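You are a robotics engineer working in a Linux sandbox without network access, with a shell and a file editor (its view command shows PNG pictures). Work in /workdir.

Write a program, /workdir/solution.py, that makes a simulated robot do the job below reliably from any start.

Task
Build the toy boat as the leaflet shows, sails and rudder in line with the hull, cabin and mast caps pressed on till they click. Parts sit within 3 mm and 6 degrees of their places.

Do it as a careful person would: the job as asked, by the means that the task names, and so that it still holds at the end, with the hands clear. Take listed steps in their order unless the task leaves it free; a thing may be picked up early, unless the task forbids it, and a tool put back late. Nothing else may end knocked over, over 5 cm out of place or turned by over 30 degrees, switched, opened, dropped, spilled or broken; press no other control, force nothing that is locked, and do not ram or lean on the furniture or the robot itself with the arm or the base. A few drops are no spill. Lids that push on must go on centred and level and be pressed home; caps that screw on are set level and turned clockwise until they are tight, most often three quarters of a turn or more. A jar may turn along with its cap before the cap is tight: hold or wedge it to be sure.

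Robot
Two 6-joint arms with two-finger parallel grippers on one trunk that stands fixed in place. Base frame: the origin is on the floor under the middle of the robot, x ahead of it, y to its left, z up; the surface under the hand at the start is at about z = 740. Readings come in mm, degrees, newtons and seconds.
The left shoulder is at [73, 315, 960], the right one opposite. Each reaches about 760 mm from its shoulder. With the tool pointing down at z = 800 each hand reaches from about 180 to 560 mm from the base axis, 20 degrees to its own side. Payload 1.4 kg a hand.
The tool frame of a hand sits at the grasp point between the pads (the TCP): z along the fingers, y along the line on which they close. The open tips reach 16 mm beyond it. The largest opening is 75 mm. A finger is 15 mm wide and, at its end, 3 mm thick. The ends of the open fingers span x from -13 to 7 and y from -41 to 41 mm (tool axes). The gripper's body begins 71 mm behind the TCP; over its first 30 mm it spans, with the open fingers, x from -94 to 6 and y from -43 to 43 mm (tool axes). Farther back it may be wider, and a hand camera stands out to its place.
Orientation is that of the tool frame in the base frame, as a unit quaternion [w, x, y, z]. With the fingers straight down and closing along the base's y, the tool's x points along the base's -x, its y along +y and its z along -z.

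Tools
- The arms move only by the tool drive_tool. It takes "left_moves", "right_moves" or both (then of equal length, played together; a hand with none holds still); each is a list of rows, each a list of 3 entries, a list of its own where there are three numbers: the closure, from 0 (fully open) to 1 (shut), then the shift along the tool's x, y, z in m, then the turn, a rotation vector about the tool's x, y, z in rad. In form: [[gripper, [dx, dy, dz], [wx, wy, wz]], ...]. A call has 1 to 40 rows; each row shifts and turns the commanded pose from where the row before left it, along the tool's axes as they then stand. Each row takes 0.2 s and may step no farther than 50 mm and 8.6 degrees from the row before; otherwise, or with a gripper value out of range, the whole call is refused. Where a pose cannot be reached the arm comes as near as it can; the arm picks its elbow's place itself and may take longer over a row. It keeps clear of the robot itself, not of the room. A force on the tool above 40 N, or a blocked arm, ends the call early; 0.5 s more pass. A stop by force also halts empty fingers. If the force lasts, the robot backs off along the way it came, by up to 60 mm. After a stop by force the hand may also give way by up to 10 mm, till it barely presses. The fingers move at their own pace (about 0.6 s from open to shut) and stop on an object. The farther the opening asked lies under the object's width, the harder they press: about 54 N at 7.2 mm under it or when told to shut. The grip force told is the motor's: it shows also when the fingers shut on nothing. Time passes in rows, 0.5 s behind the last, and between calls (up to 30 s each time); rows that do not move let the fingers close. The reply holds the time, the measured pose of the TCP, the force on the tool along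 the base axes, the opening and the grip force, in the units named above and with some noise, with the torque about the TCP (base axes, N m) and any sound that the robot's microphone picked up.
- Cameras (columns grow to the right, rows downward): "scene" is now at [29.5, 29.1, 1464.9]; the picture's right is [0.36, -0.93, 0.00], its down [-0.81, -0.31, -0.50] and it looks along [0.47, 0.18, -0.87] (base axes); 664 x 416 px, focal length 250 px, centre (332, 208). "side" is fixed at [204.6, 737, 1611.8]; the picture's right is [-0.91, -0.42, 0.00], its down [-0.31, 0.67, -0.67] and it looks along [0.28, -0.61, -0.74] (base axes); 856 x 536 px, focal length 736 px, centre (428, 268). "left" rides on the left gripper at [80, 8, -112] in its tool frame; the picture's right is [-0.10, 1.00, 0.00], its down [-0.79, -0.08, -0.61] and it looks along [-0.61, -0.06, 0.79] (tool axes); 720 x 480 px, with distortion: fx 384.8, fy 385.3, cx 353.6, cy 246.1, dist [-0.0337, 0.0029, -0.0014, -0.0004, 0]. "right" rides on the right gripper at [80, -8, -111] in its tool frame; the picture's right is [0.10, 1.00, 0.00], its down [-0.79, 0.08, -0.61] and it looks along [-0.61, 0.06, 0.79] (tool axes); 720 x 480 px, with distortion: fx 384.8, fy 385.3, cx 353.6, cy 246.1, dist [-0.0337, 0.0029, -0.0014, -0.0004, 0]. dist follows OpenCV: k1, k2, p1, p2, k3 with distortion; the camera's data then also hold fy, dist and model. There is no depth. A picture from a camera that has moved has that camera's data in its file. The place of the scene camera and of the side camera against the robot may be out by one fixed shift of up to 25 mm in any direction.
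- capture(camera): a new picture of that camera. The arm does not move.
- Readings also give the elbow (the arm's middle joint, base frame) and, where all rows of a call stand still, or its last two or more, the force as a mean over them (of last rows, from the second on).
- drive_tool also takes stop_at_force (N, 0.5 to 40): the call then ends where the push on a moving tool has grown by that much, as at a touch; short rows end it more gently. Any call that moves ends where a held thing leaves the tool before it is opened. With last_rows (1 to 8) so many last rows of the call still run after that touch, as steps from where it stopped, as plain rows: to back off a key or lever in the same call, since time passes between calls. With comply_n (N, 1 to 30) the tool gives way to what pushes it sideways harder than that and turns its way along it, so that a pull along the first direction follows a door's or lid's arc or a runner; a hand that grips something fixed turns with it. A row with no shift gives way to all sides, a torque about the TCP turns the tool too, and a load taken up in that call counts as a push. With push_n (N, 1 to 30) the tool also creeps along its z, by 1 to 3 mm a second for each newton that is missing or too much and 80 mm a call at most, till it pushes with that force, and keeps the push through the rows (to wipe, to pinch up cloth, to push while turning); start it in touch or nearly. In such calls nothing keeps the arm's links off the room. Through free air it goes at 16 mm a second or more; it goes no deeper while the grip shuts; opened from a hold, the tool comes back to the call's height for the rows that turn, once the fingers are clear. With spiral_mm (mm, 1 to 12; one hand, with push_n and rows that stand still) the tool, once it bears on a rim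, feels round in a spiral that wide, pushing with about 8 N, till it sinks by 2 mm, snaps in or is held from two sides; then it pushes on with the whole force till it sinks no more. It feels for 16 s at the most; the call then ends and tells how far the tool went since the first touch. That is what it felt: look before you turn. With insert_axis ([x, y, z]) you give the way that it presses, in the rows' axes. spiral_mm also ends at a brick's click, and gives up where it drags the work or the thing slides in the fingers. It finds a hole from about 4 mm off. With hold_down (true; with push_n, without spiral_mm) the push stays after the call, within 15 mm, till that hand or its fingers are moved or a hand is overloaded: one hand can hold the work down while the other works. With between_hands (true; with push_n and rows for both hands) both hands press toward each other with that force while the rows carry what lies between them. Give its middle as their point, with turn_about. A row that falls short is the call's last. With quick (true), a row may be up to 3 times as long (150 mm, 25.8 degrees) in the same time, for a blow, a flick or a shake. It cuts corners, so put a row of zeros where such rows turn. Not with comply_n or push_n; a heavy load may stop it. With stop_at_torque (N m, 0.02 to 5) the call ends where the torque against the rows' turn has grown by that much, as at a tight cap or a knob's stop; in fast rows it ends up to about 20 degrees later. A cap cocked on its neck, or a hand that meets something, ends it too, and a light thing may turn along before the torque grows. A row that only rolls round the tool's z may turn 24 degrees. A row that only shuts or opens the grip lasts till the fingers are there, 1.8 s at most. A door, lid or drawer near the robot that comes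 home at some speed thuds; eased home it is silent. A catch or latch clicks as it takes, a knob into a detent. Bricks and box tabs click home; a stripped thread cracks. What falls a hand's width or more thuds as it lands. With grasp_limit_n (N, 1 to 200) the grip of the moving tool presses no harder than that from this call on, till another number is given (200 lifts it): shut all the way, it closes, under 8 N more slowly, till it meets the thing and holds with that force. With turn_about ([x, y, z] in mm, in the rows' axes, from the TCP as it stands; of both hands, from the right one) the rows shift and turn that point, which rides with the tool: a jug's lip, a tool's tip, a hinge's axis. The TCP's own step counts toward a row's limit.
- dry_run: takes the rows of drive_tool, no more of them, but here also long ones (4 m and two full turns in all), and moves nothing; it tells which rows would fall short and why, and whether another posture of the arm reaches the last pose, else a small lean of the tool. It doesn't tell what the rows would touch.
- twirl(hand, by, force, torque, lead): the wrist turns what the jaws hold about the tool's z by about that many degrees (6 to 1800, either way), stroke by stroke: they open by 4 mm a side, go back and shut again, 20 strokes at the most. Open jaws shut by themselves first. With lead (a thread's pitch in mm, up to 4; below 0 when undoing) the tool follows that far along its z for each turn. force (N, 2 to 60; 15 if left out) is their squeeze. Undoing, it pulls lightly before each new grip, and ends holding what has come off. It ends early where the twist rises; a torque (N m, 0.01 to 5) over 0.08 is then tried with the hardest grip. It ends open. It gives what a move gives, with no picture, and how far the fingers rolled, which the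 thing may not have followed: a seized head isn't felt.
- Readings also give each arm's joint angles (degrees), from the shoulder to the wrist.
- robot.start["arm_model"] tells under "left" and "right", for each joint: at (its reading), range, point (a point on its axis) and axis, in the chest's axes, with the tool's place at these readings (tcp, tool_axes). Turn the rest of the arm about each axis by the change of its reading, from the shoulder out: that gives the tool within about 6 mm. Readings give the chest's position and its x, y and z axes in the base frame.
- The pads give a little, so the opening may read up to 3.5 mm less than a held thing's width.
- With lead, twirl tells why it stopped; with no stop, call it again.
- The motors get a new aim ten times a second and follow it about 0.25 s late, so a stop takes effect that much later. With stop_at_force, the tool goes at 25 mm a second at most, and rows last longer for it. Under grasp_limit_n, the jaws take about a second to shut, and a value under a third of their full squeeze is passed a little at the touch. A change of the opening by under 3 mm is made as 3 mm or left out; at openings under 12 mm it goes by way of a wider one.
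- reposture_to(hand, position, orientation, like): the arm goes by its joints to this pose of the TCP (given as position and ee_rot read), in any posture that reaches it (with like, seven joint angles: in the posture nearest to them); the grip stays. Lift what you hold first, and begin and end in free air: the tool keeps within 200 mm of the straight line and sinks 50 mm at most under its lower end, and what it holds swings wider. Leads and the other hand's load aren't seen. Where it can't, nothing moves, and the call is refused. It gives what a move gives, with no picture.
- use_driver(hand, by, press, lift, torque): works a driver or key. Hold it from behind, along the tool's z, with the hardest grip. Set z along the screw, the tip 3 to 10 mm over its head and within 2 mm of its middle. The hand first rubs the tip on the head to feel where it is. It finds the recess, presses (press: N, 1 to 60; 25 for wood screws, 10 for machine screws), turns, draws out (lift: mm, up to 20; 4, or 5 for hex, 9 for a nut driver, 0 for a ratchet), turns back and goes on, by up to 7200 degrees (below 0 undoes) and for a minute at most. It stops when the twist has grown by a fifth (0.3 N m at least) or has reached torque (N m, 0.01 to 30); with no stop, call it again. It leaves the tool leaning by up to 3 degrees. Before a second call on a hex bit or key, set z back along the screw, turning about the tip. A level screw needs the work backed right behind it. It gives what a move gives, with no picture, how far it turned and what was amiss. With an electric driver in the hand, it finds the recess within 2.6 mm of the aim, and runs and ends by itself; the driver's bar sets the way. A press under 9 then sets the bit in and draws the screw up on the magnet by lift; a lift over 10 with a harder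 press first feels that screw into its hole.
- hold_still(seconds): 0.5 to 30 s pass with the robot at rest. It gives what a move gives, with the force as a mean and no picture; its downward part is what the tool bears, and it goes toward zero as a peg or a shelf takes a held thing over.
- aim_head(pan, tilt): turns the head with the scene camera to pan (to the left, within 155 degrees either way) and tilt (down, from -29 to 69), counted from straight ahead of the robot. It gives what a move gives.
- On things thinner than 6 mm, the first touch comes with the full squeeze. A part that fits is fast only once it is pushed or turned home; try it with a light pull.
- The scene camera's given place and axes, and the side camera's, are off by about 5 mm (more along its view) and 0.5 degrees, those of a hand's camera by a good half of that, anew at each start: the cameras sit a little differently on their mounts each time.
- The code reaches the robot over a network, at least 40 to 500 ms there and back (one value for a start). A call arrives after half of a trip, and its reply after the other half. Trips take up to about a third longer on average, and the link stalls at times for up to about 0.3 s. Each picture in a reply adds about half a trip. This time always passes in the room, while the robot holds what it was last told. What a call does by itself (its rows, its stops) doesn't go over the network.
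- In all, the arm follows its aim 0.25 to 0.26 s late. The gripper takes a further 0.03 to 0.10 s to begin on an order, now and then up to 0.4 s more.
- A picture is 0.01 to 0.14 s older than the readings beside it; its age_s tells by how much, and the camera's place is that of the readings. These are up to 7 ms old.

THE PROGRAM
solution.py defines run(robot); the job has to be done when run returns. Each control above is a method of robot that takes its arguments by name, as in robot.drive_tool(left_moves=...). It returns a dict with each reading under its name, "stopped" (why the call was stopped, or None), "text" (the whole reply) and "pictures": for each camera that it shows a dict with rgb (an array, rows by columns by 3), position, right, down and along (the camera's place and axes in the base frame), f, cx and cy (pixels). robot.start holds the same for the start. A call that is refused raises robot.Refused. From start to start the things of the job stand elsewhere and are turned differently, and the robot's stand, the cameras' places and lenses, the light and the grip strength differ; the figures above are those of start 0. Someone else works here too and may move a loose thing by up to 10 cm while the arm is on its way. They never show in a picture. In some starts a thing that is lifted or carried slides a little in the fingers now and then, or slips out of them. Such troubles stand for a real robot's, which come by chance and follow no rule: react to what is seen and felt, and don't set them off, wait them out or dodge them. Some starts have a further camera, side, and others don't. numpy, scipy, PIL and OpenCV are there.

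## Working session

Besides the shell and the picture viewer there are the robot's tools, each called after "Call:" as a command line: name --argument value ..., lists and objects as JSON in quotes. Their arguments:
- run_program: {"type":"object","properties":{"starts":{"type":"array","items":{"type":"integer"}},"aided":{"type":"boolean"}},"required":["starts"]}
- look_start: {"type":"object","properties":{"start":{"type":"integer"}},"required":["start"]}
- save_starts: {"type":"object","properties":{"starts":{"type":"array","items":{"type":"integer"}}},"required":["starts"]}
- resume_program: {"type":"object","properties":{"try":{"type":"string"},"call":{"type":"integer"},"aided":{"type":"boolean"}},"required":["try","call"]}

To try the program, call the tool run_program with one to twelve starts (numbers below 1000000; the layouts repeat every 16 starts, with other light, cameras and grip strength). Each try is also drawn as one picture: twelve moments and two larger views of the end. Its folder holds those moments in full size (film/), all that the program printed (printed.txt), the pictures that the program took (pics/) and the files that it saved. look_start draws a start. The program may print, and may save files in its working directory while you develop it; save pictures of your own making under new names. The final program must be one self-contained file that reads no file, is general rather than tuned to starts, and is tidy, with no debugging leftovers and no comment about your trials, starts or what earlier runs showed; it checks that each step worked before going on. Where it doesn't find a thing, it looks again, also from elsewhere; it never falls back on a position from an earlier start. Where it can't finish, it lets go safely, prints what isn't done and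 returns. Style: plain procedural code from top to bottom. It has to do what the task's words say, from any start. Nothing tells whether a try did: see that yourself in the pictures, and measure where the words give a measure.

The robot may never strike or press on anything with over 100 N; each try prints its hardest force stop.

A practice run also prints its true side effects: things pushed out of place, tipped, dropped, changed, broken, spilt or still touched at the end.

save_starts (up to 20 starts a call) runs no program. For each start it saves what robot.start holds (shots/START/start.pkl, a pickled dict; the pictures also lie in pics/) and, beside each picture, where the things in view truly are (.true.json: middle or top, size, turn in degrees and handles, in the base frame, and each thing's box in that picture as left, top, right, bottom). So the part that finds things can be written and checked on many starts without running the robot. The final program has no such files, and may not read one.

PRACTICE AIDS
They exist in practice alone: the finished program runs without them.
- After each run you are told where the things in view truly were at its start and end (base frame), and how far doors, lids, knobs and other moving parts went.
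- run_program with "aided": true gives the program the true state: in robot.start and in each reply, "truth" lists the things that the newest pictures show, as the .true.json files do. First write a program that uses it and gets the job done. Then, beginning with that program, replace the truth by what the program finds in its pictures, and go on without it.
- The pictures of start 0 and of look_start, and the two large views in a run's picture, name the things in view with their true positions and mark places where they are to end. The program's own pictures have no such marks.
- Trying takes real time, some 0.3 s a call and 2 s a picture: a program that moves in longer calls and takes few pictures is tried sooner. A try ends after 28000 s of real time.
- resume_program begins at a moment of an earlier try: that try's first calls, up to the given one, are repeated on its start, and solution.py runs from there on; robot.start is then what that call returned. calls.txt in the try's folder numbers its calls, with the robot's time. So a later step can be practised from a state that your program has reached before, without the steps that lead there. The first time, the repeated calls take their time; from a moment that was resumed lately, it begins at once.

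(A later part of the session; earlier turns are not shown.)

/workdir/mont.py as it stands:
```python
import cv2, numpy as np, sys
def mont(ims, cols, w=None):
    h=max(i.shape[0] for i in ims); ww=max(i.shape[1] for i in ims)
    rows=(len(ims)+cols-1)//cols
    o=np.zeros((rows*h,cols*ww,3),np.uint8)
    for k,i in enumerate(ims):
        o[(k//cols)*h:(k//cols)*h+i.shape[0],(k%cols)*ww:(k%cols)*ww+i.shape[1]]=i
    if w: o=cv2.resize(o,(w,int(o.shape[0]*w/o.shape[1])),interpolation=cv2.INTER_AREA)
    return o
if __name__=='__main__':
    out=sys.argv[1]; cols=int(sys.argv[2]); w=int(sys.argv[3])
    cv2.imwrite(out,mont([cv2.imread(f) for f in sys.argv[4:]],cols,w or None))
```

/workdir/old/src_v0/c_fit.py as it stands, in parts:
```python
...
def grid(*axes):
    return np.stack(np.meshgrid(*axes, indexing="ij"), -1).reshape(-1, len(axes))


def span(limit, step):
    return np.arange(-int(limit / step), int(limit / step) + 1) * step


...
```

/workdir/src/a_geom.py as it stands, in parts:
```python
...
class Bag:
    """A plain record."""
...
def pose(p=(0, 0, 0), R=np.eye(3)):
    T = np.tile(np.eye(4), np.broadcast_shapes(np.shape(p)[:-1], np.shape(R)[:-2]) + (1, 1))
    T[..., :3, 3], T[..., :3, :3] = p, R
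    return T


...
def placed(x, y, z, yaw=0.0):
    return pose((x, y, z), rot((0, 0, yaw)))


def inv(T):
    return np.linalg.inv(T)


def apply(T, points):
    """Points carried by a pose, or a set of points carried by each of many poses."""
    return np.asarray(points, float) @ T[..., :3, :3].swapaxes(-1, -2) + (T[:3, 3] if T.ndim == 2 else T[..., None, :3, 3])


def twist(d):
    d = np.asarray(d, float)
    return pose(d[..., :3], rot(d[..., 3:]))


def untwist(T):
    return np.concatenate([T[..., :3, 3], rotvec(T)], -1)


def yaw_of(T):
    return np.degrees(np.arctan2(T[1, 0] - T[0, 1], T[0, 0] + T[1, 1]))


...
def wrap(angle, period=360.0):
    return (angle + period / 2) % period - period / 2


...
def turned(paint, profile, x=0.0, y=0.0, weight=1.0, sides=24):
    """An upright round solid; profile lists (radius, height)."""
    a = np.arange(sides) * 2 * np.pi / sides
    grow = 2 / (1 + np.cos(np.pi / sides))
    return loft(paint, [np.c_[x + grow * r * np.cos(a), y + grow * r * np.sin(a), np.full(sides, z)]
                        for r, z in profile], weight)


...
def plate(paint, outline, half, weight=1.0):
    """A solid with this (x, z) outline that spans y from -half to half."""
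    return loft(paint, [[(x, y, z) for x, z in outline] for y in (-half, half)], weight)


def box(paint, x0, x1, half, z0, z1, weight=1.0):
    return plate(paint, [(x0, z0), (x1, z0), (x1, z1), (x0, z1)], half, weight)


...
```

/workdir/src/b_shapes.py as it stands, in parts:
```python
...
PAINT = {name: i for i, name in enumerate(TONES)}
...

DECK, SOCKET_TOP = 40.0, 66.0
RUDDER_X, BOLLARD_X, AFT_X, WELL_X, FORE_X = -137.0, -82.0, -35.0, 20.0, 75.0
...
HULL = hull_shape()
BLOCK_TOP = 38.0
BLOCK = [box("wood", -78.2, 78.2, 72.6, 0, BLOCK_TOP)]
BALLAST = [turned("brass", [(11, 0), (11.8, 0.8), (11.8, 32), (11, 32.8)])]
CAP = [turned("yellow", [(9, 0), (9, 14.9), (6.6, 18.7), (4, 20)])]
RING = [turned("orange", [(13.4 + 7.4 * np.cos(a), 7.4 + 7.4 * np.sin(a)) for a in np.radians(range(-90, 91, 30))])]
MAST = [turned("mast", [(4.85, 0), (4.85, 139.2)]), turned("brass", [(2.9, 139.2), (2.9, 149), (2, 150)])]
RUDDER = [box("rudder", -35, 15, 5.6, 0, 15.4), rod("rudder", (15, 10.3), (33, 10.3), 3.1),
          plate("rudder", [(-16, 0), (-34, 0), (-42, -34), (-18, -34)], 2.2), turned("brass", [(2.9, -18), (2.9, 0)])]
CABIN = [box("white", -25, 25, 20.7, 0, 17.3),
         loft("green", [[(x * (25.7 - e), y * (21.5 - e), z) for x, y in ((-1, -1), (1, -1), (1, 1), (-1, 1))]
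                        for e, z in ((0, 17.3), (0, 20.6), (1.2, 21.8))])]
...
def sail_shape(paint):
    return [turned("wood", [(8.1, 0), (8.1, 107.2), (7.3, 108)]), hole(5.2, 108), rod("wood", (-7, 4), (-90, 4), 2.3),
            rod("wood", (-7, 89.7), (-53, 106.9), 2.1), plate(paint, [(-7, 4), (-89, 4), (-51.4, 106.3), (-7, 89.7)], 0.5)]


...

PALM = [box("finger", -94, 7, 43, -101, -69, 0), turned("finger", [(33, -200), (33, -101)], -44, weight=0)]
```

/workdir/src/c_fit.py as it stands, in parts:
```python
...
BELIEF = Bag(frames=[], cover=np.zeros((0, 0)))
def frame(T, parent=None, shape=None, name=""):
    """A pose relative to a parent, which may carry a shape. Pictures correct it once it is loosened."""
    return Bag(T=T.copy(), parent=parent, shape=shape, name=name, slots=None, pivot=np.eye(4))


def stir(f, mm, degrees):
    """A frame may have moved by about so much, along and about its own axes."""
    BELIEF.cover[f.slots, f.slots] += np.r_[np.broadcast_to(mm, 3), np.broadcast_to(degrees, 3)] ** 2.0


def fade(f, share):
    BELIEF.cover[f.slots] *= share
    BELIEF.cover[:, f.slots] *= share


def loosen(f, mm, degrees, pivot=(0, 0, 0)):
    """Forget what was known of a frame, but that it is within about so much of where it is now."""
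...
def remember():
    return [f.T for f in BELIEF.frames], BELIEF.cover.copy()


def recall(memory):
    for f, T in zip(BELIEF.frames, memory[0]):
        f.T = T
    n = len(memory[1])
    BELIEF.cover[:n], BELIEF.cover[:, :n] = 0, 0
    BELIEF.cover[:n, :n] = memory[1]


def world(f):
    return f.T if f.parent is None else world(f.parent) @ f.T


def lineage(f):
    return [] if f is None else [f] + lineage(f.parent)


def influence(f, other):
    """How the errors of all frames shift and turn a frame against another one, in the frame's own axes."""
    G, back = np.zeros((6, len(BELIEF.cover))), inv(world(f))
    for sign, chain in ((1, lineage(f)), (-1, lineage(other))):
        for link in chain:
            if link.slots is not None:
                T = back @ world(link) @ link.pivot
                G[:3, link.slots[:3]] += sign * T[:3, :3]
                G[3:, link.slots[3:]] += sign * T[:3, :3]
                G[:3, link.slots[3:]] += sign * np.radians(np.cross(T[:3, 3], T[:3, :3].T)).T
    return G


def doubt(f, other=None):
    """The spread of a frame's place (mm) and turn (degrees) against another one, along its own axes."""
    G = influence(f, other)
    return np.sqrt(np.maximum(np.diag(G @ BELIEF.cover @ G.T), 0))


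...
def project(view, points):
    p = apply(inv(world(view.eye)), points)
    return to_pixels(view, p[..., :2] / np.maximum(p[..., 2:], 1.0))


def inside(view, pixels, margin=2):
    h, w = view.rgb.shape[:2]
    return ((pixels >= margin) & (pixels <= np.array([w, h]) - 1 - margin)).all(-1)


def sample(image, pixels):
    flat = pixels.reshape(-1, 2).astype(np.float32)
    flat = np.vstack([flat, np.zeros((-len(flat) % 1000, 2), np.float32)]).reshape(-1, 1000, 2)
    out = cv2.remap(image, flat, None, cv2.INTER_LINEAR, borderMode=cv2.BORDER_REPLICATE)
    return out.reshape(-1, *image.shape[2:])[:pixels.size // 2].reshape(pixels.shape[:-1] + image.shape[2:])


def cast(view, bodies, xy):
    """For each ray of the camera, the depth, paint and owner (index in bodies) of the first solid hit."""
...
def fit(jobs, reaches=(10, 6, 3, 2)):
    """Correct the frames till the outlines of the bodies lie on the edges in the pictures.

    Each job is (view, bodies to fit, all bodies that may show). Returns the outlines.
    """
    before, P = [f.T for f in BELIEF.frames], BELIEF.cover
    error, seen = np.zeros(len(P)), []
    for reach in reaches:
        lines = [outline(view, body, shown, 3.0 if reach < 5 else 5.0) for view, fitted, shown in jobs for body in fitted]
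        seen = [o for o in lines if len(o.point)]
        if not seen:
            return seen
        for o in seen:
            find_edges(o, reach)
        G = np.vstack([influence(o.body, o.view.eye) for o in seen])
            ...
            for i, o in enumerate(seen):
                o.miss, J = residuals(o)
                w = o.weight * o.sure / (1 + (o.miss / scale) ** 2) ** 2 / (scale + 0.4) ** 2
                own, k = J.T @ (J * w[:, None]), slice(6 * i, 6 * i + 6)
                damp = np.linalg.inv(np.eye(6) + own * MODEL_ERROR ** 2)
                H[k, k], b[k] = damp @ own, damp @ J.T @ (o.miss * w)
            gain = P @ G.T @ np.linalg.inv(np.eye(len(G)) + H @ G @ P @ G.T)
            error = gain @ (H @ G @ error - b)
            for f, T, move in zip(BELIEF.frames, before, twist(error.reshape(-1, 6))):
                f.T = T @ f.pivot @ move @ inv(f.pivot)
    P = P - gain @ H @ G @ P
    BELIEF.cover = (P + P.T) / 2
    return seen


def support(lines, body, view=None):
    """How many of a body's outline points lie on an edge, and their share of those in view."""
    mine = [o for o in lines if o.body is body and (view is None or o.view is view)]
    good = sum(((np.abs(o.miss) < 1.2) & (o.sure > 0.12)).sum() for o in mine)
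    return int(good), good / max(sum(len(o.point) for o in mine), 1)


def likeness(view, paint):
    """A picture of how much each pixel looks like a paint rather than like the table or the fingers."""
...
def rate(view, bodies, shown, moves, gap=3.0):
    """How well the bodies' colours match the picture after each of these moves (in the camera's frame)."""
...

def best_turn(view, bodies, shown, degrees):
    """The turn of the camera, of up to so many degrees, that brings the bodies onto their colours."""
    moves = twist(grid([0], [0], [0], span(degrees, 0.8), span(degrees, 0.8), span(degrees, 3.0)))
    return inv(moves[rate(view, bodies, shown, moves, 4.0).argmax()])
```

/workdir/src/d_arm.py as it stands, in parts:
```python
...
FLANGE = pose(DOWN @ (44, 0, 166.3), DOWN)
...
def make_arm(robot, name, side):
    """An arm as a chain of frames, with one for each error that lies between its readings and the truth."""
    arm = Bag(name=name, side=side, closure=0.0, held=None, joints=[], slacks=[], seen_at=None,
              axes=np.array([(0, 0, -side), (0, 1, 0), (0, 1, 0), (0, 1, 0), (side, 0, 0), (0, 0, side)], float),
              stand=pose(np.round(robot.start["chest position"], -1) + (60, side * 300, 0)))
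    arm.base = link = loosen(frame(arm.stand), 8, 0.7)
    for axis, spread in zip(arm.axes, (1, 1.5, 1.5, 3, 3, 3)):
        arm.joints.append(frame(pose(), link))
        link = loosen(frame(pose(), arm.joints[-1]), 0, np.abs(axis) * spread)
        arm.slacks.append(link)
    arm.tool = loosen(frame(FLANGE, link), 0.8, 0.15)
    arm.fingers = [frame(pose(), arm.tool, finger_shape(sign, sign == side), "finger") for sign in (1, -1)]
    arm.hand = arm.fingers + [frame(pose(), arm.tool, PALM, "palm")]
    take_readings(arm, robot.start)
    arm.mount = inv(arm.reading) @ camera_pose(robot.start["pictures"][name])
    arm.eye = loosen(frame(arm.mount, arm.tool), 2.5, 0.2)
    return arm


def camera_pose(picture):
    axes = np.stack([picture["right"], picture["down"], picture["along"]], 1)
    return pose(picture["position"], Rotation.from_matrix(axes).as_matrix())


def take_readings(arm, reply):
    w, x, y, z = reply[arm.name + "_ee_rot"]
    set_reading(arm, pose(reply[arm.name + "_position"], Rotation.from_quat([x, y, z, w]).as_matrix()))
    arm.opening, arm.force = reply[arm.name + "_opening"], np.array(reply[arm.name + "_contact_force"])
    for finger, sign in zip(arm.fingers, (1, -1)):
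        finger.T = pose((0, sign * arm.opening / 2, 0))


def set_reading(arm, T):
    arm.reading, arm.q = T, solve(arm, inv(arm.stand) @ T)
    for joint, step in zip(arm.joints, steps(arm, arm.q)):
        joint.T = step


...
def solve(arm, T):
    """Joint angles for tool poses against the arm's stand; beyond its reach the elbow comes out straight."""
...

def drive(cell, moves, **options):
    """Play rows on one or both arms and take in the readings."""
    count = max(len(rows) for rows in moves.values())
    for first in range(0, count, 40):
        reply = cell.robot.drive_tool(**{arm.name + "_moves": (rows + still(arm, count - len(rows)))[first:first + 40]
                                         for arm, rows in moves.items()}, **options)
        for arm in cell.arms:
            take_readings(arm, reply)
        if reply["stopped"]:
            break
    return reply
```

```bash
cd /workdir && python - <<'E'
s=open('src/b_shapes.py').read()
s=s.replace('DECK, SOCKET_TOP = 40.0, 66.0','TABLE, DECK, SOCKET_TOP = 740.0, 40.0, 66.0')
s=s.replace('''PALM = [box("finger", -94, 7, 43, -101, -69, 0), turned("finger", [(33, -200), (33, -101)], -44, weight=0)]''',
'''PALM = [box("finger", -94, 7, 43, -101, -69, 0), turned("finger", [(34, -200), (34, -101)], -44, weight=0, sides=8)]
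CAMERA = [box("finger", 62, 108, 28, -140, -98, 0), box("finger", -10, 62, 12, -140, -116, 0)]
WRIST = [box("finger", -42, 42, 46, -105, 42, 0)]
FOREARM = [plate("white", [(-45, -45), (40, -45), (245, 20), (245, 102), (20, 102), (-45, 45)], 48, 0)]
UPPER_ARM = [box("white", -48, 48, 55, -110, 264, 0)]
ROOM = [box("table", 738, 1500, 1500, TABLE, 2000, 0), box("table", -500, 175, 1500, 0, 930, 0),
        box("table", -100, 70, 70, 0, 1600, 0)]''')
open('src/b_shapes.py','w').write(s)
s=open('src/d_arm.py').read()
s=s.replace('''    arm.hand = arm.fingers + [frame(pose(), arm.tool, PALM, "palm")]
''','''    arm.hand = arm.fingers + [frame(pose(), arm.tool, PALM, "palm")]
    arm.limbs = [frame(pose(), parent, shape, "limb") for parent, shape in
                 ((arm.tool, CAMERA), (arm.slacks[3], WRIST), (arm.slacks[2], FOREARM), (arm.slacks[1], UPPER_ARM))]
''').replace('seen_at=None,','balance=None,')
s=s.replace('''            take_readings(arm, reply)
        if reply''','''            before = arm.reading
            take_readings(arm, reply)
            shake(arm, apart(before, arm.reading))
        if reply''')
s=s.replace('''def drive(''','''def apart(A, B):
    """How far two poses differ, in mm, with a degree counted as 2 mm."""
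    return np.linalg.norm(untwist(inv(A) @ B) * (1, 1, 1, 2, 2, 2), axis=-1)


def shake(arm, moved):
    """The play in the joints settles anew with every move."""
    share = np.exp(-moved / 80) * (0.85 if moved > 0.7 else 0.99)
    arm.tool.T = FLANGE @ twist(share * untwist(inv(FLANGE) @ arm.tool.T))
    fade(arm.tool, share)
    stir(arm.tool, 0.8 * np.sqrt(1 - share ** 2), 0.15 * np.sqrt(1 - share ** 2))


def drive(''')
open('src/d_arm.py','w').write(s)
s=open('src/c_fit.py').read()
s=s.replace('''    before, P = [f.T for f in BELIEF.frames], BELIEF.cover
''','''    before, P = remember()
''').replace('''            for f, T, move in zip(BELIEF.frames, before, twist(error.reshape(-1, 6))):
                f.T = T @ f.pivot @ move @ inv(f.pivot)
''','''            correct(before, error)
''').replace('''def influence(''','''def correct(poses, error):
    for f, T, move in zip(BELIEF.frames, poses, twist(error.reshape(-1, 6))):
        f.T = T @ f.pivot @ move @ inv(f.pivot)


def influence(''')
a=s.index('def best_turn(')
s=s[:a]+'''def turn_roughly(view, bodies, shown, degrees):
    """Turn a camera that may be out by so many degrees till the bodies lie on their colours."""
    turns = grid([0], [0], [0], span(degrees, 0.8), span(degrees, 0.8), span(degrees, 3.0))
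    best = -turns[rate(view, bodies, shown, twist(turns), 4.0).argmax()]
    G, (poses, P) = influence(view.eye, None), remember()
    correct(poses, P @ G.T @ np.linalg.solve(G @ P @ G.T + np.diag([9, 9, 9, 0.1, 0.1, 0.5]), best))
'''
open('src/c_fit.py','w').write(s)
E
cat > src/e_look.py <<'E'
# ---------------------------------------------------------------- looking

TABLE_AREA = np.array([[225.0, -680.0], [715.0, 700.0]])


def make_view(picture, eye, camera):
    """A picture with its camera's data, its colours scaled so that the table is a plain grey of 1."""
    view = Bag(rgb=picture["rgb"].astype(np.float32), fx=picture["f"], fy=picture.get("fy", picture["f"]),
               cx=picture["cx"], cy=picture["cy"], dist=np.array(picture.get("dist", [0] * 5), float), eye=eye, maps={})
    pixels = project(view, grid(range(260, 720, 15), range(-560, 600, 15), [TABLE]))
    colours = sample(view.rgb, pixels)[inside(view, pixels)]
    grey = colours[(colours.min(1) > 0.75 * colours.max(1)) & (colours.min(1) > 65)]
    if len(grey) > 30:
        camera.balance = np.median(grey, 0)
    view.rgb /= camera.balance
    return view


def snap(cell, arm):
    picture = cell.robot.capture(camera=arm.name)["pictures"][arm.name]
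    set_reading(arm, camera_pose(picture) @ inv(arm.mount))
    return make_view(picture, arm.eye, arm)


def snap_scene(cell):
    picture = cell.robot.capture(camera="scene")["pictures"]["scene"]
    cell.head.eye.T = camera_pose(picture)
    return make_view(picture, loosen(cell.head.eye, 3, 0.4), cell.head)


def family(cell, thing):
    """A thing and all that sits on it."""
    return [t for t in cell.things if thing in lineage(t)]


def in_sight(cell, view):
    """All that may show in a picture."""
    bodies = [t for t in cell.things if t.known]
    for arm in cell.arms:
        bodies += arm.hand + arm.limbs * (view.eye is not arm.eye)
    return bodies


def reaches_for(view, bodies):
    """How far to search for edges, round by round, given how well the bodies' places are known."""
    pixels = max(np.linalg.norm(doubt(body, view.eye) * np.r_[1, 1, 1, np.full(3, size_of(body) / 70)]) * view.fx
                 / np.linalg.norm(world(body)[:3, 3] - world(view.eye)[:3, 3]) for body in bodies)
    return [reach for reach in (20, 14, 10) if reach < 2.2 * pixels] + [6, 4, 2]


def size_of(body):
    return max(np.linalg.norm(s.v[:, :2], axis=1).max() for s in body.shape)


def on_table(thing, T, mm, degrees):
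    """Note that a thing stands about here on the table."""
    thing.parent, thing.T, thing.known = None, T, True
    upright = np.abs(T[2, :3]) > 0.9
    loosen(thing, np.where(upright, 0.2, mm), np.where(upright, degrees, 0.1))


def sweep(cell, view, thing, area, rest):
    """Poses within an area of the table at which a thing, resting in this way, matches the colours."""
    bodies, was = family(cell, thing), (thing.parent, thing.T)
    thing.parent, thing.T = None, rest
    corners = np.vstack([apply(world(b), s.v) for b in bodies for s in b.shape])
    level, radius = TABLE + min(0.7 * corners[:, 2].max(), 40), np.linalg.norm(corners, axis=1).max()
    step = np.clip(radius / 14, 2.0, 6.0)
    pad = int(1.5 * radius / step) + 4
    xs, ys = (np.arange(area[0, i] - pad * step, area[1, i] + pad * step, step) for i in (0, 1))
    cells = grid(xs, ys, [level])
    pixels, p = project(view, cells), apply(inv(world(view.eye)), cells)
    rays, seen = p[:, :2] / np.maximum(p[:, 2:], 1), inside(view, pixels) & (p[:, 2] > 20)
    hidden = cast(view, [b for b in in_sight(cell, view) if b not in bodies and b.name != "limb"], rays[seen])[0]
    seen[seen] = hidden > p[seen, 2] - (12 if radius > 100 else -np.inf if False else 12)
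    paints = {PAINT[s.paint] for b in bodies for s in b.shape} - {PAINT["dark"]}
    maps = {k: (sample(likeness(view, k), pixels) * seen).reshape(len(xs), -1) for k in paints}
    rays, seen, found = rays.reshape(len(xs), -1, 2), seen.reshape(len(xs), -1), []
    tiles = [np.array_split(np.arange(pad, len(a) - pad), 1 + int((len(a) - 2 * pad) * step / 260)) for a in (xs, ys)]
    turn = 360 if thing.period == 0 and rest[2, 2] > 0.9 else 10 if radius > 60 else 15
    for rows, columns in ((r, c) for r in tiles[0] for c in tiles[1]):
        window = np.s_[rows[0] - pad:rows[-1] + pad + 1, columns[0] - pad:columns[-1] + pad + 1]
        if not any(m[window].max() > 0.4 for m in maps.values()):
            continue
        i, j = rows[len(rows) // 2], columns[len(columns) // 2]
        for yaw in range(0, thing.period if thing.period and rest[2, 2] > 0.9 else 360, turn):
            thing.T = placed(xs[i], ys[j], TABLE, yaw) @ rest
            paint = cast(view, bodies, rays[i - pad:i + pad + 1, j - pad:j + pad + 1].reshape(-1, 2))[1].reshape(2 * pad + 1, -1)
            score = 0
            for k in paints:
                mask = (paint == k).astype(np.uint8)
                ring = cv2.dilate(mask, np.ones((7, 7), np.uint8)) * (paint == 0)
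                if mask.any():
                    kernel = (mask - ring * min(mask.sum() / max(ring.sum(), 1), 2)) / (paint > 0).sum()
                    score = score + cv2.matchTemplate(maps[k][window], kernel.astype(np.float32), cv2.TM_CCORR)
            if np.ndim(score):
                peaks = (score == cv2.dilate(score, np.ones((7, 7), np.uint8))) & (score > 0.15)
                found += [(score[a, b], placed(xs[rows[a]], ys[columns[b]], TABLE, yaw) @ rest) for a, b in np.argwhere(peaks)]
    thing.parent, thing.T = was
    best = []
    for score, T in sorted(found, key=lambda entry: -entry[0]):
        if len(best) < 4 and score > 0.6 * (best[0][0] if best else 0) and all(apart(T, other) > 50 for _, other in best):
            best.append((score, T))
    return best


def seek(cell, view, thing, area=TABLE_AREA, rests=(pose(),)):
    """Search a picture for a thing on the table. Returns whether it was found."""
    bodies, memory, best = family(cell, thing), remember(), None
    for body in bodies:
        body.known = True
    shown = in_sight(cell, view)
    for score, T in [entry for rest in rests for entry in sweep(cell, view, thing, area, rest)]:
        on_table(thing, T, 5, 8)
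        lines = fit([(view, bodies, shown)], (10, 6, 4, 2) if size_of(thing) > 60 else (5, 3, 2))
        good, share = support(lines, bodies)
        note("seek", thing, score, good, share, view, lines)
        if good >= 6 and share > 0.55 and (best is None or share + score > best[0]):
            best = share + score, remember()
        recall(memory)
    if best:
        recall(best[1])
    for body in bodies:
        body.known = best is not None
    return best is not None
E
python - <<'E'
s=open('/workdir/src/c_fit.py').read()
s=s.replace('''def support(lines, body, view=None):
    """How many of a body's outline points lie on an edge, and their share of those in view."""
    mine = [o for o in lines if o.body is body and (view is None or o.view is view)]
    good = sum(((np.abs(o.miss) < 1.2) & (o.sure > 0.12)).sum() for o in mine)
    return int(good), good / max(sum(len(o.point) for o in mine), 1)''','''def support(lines, bodies):
    """How many of the bodies' outline points lie on an edge, and their share of those in view."""
    mine = [o for o in lines if o.body in bodies]
    good = sum(o.weight @ ((np.abs(o.miss) < 1.2) & (o.sure > 0.12)) for o in mine)
    return good, good / max(sum(o.weight.sum() for o in mine), 1)''')
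open('/workdir/src/c_fit.py','w').write(s)
s=open('/workdir/src/d_arm.py').read()
s=s.replace('balance=None,','balance=130.0,')
open('/workdir/src/d_arm.py','w').write(s)
s=open('/workdir/src/e_look.py').read()
s=s.replace("(12 if radius > 100 else -np.inf if False else 12)","12")
open('/workdir/src/e_look.py','w').write(s)
E
cat > src/g_job.py <<'E'
def make_cell(robot):
    """The robot and the things of the job, none of them found yet."""
    cell = Bag(robot=robot, arms=[make_arm(robot, "left", 1), make_arm(robot, "right", -1)], things=[])
    cell.head = Bag(balance=130.0, eye=frame(pose(), loosen(frame(pose()), 12, 0)))
    loosen(cell.head.eye, 3, 0.4)

    def thing(name, shape, period, T=pose(), parent=None):
        t = loosen(frame(T, parent, shape, name), (0.5, 0.5, 0.3), (0.7, 0.7, 4 * bool(period)))
        t.known, t.period = False, period
        cell.things.append(t)
        return t

    cell.hull, cell.block = thing("hull", HULL, 360), thing("rigging block", BLOCK, 360)
    cell.cabin, cell.ring, cell.ballast = thing("cabin", CABIN, 180), thing("life ring", RING, 0), thing("ballast", BALLAST, 0)
    cell.caps = [thing("mast cap", CAP, 0) for _ in range(2)]
    cell.masts = [thing("mast", MAST, 0, placed(x, -47.5, 12), cell.block) for x in (15, -45)]
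    cell.sails = [thing(paint + " sail", sail_shape(paint), 360, twist((19.7, y, BLOCK_TOP, 0, -1.3, 0)), cell.block)
                  for paint, y in (("red", 52.6), ("white", 2.7))]
    cell.rudder = thing("rudder", RUDDER, 360, placed(68.3, 52.6, BLOCK_TOP, 180), cell.block)
    return cell
E
cat > dev.py <<'E'
import sys,pickle,glob,json,time
for f in sorted(glob.glob('/workdir/src/[a-h]_*.py')): exec(compile(open(f).read(),f,'exec'))
from mont import mont
np.set_printoptions(precision=2,suppress=True,linewidth=170)
def draw(v,lines,s=2,box=None,flip=False):
    im=cv2.resize(np.clip(v.rgb[:,:,::-1]*125,0,255).astype(np.uint8),None,fx=s,fy=s,interpolation=cv2.INTER_CUBIC); allp=[]
    for o in lines:
        if o.view is not v: continue
        px=project(v,apply(world(o.body),o.point)); allp.append(px)
        for k,q in enumerate(px):
            good=hasattr(o,'miss') and abs(o.miss[k])<1.2 and o.sure[k]>.12
            cv2.circle(im,tuple(np.round(((q+.5)*s-.5)*16).astype(int)),16,(0,255,0) if good else (255,0,255),-1,cv2.LINE_AA,4)
    if box is None and allp:
        a=np.vstack(allp); box=np.r_[np.maximum(a.min(0)-15,0),a.max(0)+15].astype(int)
    if box is not None: im=im[int(box[1]*s):int(box[3]*s),int(box[0]*s):int(box[2]*s)]
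    return im[::-1,::-1].copy() if flip else im
def tile(ims,cols,w,h):
    o=[]
    for i in ims:
        k=min(w/i.shape[1],h/i.shape[0]); o.append(cv2.resize(i,None,fx=k,fy=k,interpolation=cv2.INTER_AREA if k<1 else cv2.INTER_LINEAR))
    return mont(o,cols)
NAMES={'boat hull':'hull','rigging block':'rigging block','ballast weight':'ballast','life ring':'life ring','boat cabin':'cabin','mast cap':'mast cap'}
def things(s):
    seen={}
    for f in glob.glob(f'/workdir/shots/{s}/pics/*.true.json'):
        for t in json.load(open(f))['things']: seen[(t['name'],tuple(t['centre']))]=t
    return list(seen.values())
def fresh(): BELIEF.frames=[]; BELIEF.cover=np.zeros((0,0))
def shot(s):
    fresh(); d=pickle.load(open(f'/workdir/shots/{s}/start.pkl','rb'))
    return make_cell(Bag(start=d,capture=lambda camera:d))
def true_cell(s):
    cell=shot(s); todo=list(cell.things)
    for t in things(s):
        m=[x for x in todo if x.name==NAMES.get(t['name'])]
        if m: on_table(m[0],placed(*t['centre'][:2],740,t['yaw']),1,1); todo.remove(m[0])
    for t in cell.things: t.known=True
    return cell
def note(*a): pass
E
cat > t_scene.py <<'E'
from dev import *
import dev
for s in map(int,sys.argv[1:]):
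    tr=[(t.name,t.T.copy()) for t in true_cell(s).things]
    cell=shot(s); v=snap_scene(cell); out=[]; t0=time.time()
    for t in [cell.hull,cell.block,cell.cabin,cell.ring,cell.ballast]+cell.caps:
        N=[]; dev.note=lambda k,th,sc,g,sh,v,l:N.append((round(float(sc),2),int(g),round(float(sh),2)))
        ok=seek(cell,v,t)
        e=min(([*(t.T[:2,3]-T[:2,3]),wrap(yaw_of(t.T)-yaw_of(T),t.period) if t.period else 0] for n,T in tr if n==t.name),key=lambda e:np.hypot(*e[:2]))
        out.append(f"{t.name[:5]} {np.round(e).astype(int).tolist() if ok else None} {N[:2]}")
    print(s,round(time.time()-t0,1),' | '.join(out))
E
python t_scene.py 0 1 2 3 4 5
```

```text
0 8.8 hull None [(7.82, 14, 0.21), (7.17, 14, 0.24)] | riggi None [(11.03, 32, 0.26), (9.58, 5, 0.05)] | cabin None [(1.0, 3, 0.15), (0.95, 1, 0.07)] | life  [14, -1, 0] [(0.58, 10, 0.91), (0.39, 8, 0.73)] | balla [66, 600, 0] [(0.59, 3, 0.3), (0.58, 3, 0.75)] | mast  [15, 2, 0] [(0.7, 6, 1.0), (0.69, 1, 1.0)] | mast  None [(0.71, 4, 1.0), (0.7, 1, 1.0)]
1 9.2 hull None [(7.7, 40, 0.31), (7.55, 6, 0.07)] | riggi None [(15.04, 3, 0.02), (14.86, 8, 0.04)] | cabin None [(1.38, 1, 0.04), (1.36, 1, 0.03)] | life  [7, 6, 0] [(0.69, 16, 1.0)] | balla [12, 7, 0] [(0.79, 13, 1.0), (0.61, 8, 0.57)] | mast  [11, 0, 0] [(0.79, 9, 1.0), (0.75, 9, 1.0)] | mast  [9, 8, 0] [(0.78, 4, 1.0), (0.75, 9, 1.0)]
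2 9.3 hull None [(8.31, 25, 0.33), (7.83, 16, 0.21)] | riggi None [(17.33, 1, 0.01), (17.26, 4, 0.03)] | cabin None [(20.08, 0, 0.0), (16.35, 0, 0.0)] | life  [24, -7, 0] [(0.78, 11, 1.0), (0.47, 7, 0.64)] | balla [23, -5, 0] [(0.83, 9, 1.0), (0.62, 3, 0.33)] | mast  [-57, 233, 0] [(0.39, 3, 0.38), (0.36, 4, 0.57)] | mast  None [(0.39, 4, 0.5), (0.36, 2, 0.29)]
3 9.6 hull None [(6.95, 24, 0.31), (6.89, 12, 0.14)] | riggi None [(12.71, 10, 0.04), (12.55, 31, 0.19)] | cabin [-7, 10, 0] [(0.7, 22, 1.0), (0.59, 17, 0.65)] | life  [-8, 8, 0] [(0.74, 17, 1.0), (0.44, 0, 0.0)] | balla [-7, 9, 0] [(0.79, 11, 1.0), (0.63, 7, 0.5)] | mast  [-7, 9, 0] [(0.82, 10, 1.0), (0.79, 9, 1.0)] | mast  [-7, 10, 0] [(0.82, 5, 1.0), (0.8, 9, 1.0)]
4 8.7 hull None [(6.78, 2, 0.03), (6.69, 2, 0.02)] | riggi None [(13.49, 2, 0.01), (13.47, 4, 0.03)] | cabin None [(27.89, 2, 0.09)] | life  [67, 575, 0] [(0.47, 4, 0.67), (0.42, 8, 0.62)] | balla [-5, -5, 0] [(0.87, 13, 1.0), (0.68, 4, 0.31)] | mast  [-2, -6, 0] [(0.81, 8, 1.0)] | mast  None [(0.82, 5, 1.0)]
5 8.1 hull [-16, 15, 0] [(7.47, 19, 0.31), (7.46, 84, 0.98)] | riggi None [(12.9, 1, 0.01), (12.74, 0, 0.0)] | cabin None [(20.34, 1, 0.03), (19.69, 2, 0.06)] | life  [-16, 15, 0] [(0.69, 11, 1.0)] | balla [-16, 14, 0] [(0.78, 10, 1.0), (0.64, 5, 0.38)] | mast  [-17, 16, 0] [(0.73, 7, 1.0), (0.7, 7, 1.0)] | mast  [-14, 14, 0] [(0.73, 4, 1.0), (0.7, 7, 1.0)]
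```

```bash
cd /workdir && sed -i 's/max(ring.sum(), 1), 2))/max(ring.sum(), 1), 2.0))/' src/e_look.py && sed -i 's/for t in \[cell.hull,cell.block,cell.cabin,cell.ring,cell.ballast\]+cell.caps:/for t in [cell.block,cell.hull]:/' t_scene.py && (python t_scene.py $(seq 0 15) > /tmp/a & python t_scene.py $(seq 16 31) > /tmp/b; wait; cat /tmp/a /tmp/b)
```

```text
0 10.6 riggi [10, 4, 0] [(0.69, 90, 0.95), (0.53, 35, 0.51)] | hull [13, 2, 0] [(0.81, 84, 0.99), (0.72, 46, 0.57)]
1 9.4 riggi [6, 20, 0] [(0.7, 173, 0.98), (0.51, 68, 0.37)] | hull [7, 21, 0] [(0.85, 105, 0.98), (0.74, 71, 0.57)]
2 9.9 riggi [26, 1, 1] [(0.76, 135, 0.97), (0.56, 56, 0.41)] | hull [30, 1, 0] [(0.76, 56, 1.0), (0.74, 46, 0.7)]
3 9.6 riggi [-4, 8, -1] [(0.47, 24, 0.19), (0.43, 38, 0.3)] | hull [-5, 7, 0] [(0.84, 101, 0.99), (0.75, 75, 0.71)]
4 9.7 riggi [-6, 7, 0] [(0.77, 139, 0.98), (0.49, 51, 0.4)] | hull [-5, 7, 0] [(0.81, 97, 1.0), (0.74, 65, 0.69)]
5 9.9 riggi [-5, 11, 1] [(0.63, 67, 0.44), (0.61, 161, 1.0)] | hull [-1, 11, 0] [(0.73, 86, 0.98), (0.64, 57, 0.68)]
6 9.5 riggi [-6, -4, -2] [(0.63, 28, 0.88), (0.62, 31, 0.53)] | hull [-7, -12, 0] [(0.77, 97, 0.94), (0.72, 81, 0.73)]
7 9.6 riggi [7, 11, 0] [(0.64, 126, 0.9), (0.62, 68, 0.42)] | hull [-17, -3, -3] [(0.5, 10, 0.61), (0.49, 15, 0.41)]
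8 9.2 riggi [-7, 15, -1] [(0.78, 153, 0.99), (0.5, 47, 0.39)] | hull [-6, 14, 0] [(0.85, 106, 0.99), (0.71, 79, 0.73)]
9 10.0 riggi [13, -1, -1] [(0.54, 46, 0.96), (0.52, 36, 0.84)] | hull [21, 3, 1] [(0.64, 61, 1.0), (0.62, 48, 0.76)]
10 9.5 riggi None [(0.5, 18, 0.12), (0.45, 22, 0.15)] | hull [-6, 5, 1] [(0.82, 115, 1.0), (0.72, 85, 0.72)]
11 9.4 riggi [-1, -2, -1] [(0.67, 121, 0.97), (0.55, 46, 0.35)] | hull [-5, 0, -1] [(0.87, 87, 1.0), (0.74, 59, 0.65)]
12 9.3 riggi [13, -6, 0] [(0.66, 159, 0.99), (0.59, 62, 0.37)] | hull [12, -11, -1] [(0.8, 103, 0.96), (0.68, 74, 0.7)]
13 9.4 riggi None [(0.48, 23, 0.21), (0.44, 31, 0.31)] | hull [1, 5, 0] [(0.79, 91, 1.0), (0.7, 58, 0.67)]
14 9.8 riggi [11, -1, 0] [(0.55, 6, 0.22), (0.53, 9, 0.53)] | hull [17, -9, 0] [(0.58, 62, 0.91), (0.53, 34, 0.51)]
15 8.7 riggi None [(0.47, 20, 0.26), (0.45, 17, 0.15)] | hull [26, 8, 0] [(0.8, 76, 0.99), (0.72, 50, 0.66)]
16 10.8 riggi None [(0.46, 28, 0.21), (0.43, 21, 0.16)] | hull [13, 1, 0] [(0.81, 116, 0.99), (0.7, 73, 0.72)]
17 9.6 riggi [7, 3, 0] [(0.75, 168, 0.98), (0.53, 46, 0.3)] | hull [11, 4, 0] [(0.86, 106, 0.99), (0.74, 82, 0.67)]
18 10.4 riggi [25, 7, 1] [(0.79, 152, 0.99), (0.55, 55, 0.37)] | hull [29, 4, 0] [(0.75, 73, 1.0), (0.7, 52, 0.6)]
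19 9.5 riggi [14, 7, 1] [(0.67, 85, 0.97), (0.61, 56, 0.63)] | hull [14, 6, 0] [(0.84, 76, 0.99), (0.74, 53, 0.64)]
20 9.2 riggi [-5, 1, 1] [(0.76, 116, 0.96), (0.5, 40, 0.41)] | hull [-1, 1, 0] [(0.8, 77, 1.0), (0.73, 44, 0.59)]
21 9.8 riggi [2, -6, 0] [(0.64, 142, 0.95), (0.62, 62, 0.42)] | hull [5, -6, 0] [(0.72, 97, 0.99), (0.64, 65, 0.64)]
22 9.4 riggi None [(0.55, 4, 0.31), (0.53, 2, 0.25)] | hull [27, -15, 0] [(0.78, 66, 0.91), (0.71, 54, 0.73)]
23 9.5 riggi [0, 5, 0] [(0.63, 142, 0.89), (0.62, 72, 0.41)] | hull [-16, -7, -3] [(0.7, 50, 0.67), (0.69, 36, 0.47)]
24 9.3 riggi [6, 15, 0] [(0.78, 116, 0.97), (0.51, 39, 0.4)] | hull [10, 15, 1] [(0.79, 80, 1.0), (0.67, 61, 0.74)]
25 10.2 riggi [-12, 16, 1] [(0.48, 63, 0.9), (0.46, 46, 0.64)] | hull [-8, 21, 1] [(0.63, 59, 0.89), (0.62, 48, 0.73)]
26 10.3 riggi [12, 23, 0] [(0.74, 110, 0.89), (0.5, 37, 0.36)] | hull [12, 22, 0] [(0.82, 103, 0.99), (0.74, 61, 0.59)]
27 9.0 riggi None [(0.44, 15, 0.12), (0.44, 26, 0.25)] | hull [17, -6, 0] [(0.8, 84, 1.0), (0.69, 48, 0.56)]
28 9.3 riggi [-3, 6, -1] [(0.43, 42, 0.93), (0.41, 29, 0.94)] | hull [-6, 0, -1] [(0.81, 107, 0.98), (0.67, 81, 0.74)]
29 9.7 riggi None [(0.49, 20, 0.16), (0.44, 24, 0.18)] | hull [0, 5, -1] [(0.79, 107, 0.98), (0.69, 71, 0.67)]
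30 9.9 riggi [6, -7, 91] [(0.54, 12, 0.35), (0.52, 4, 0.18)] | hull [5, -11, 0] [(0.64, 65, 0.97), (0.57, 38, 0.56)]
31 8.8 riggi [9, -4, 0] [(0.76, 129, 0.98), (0.52, 48, 0.42)] | hull [11, -4, 0] [(0.86, 74, 1.0), (0.75, 51, 0.68)]
```

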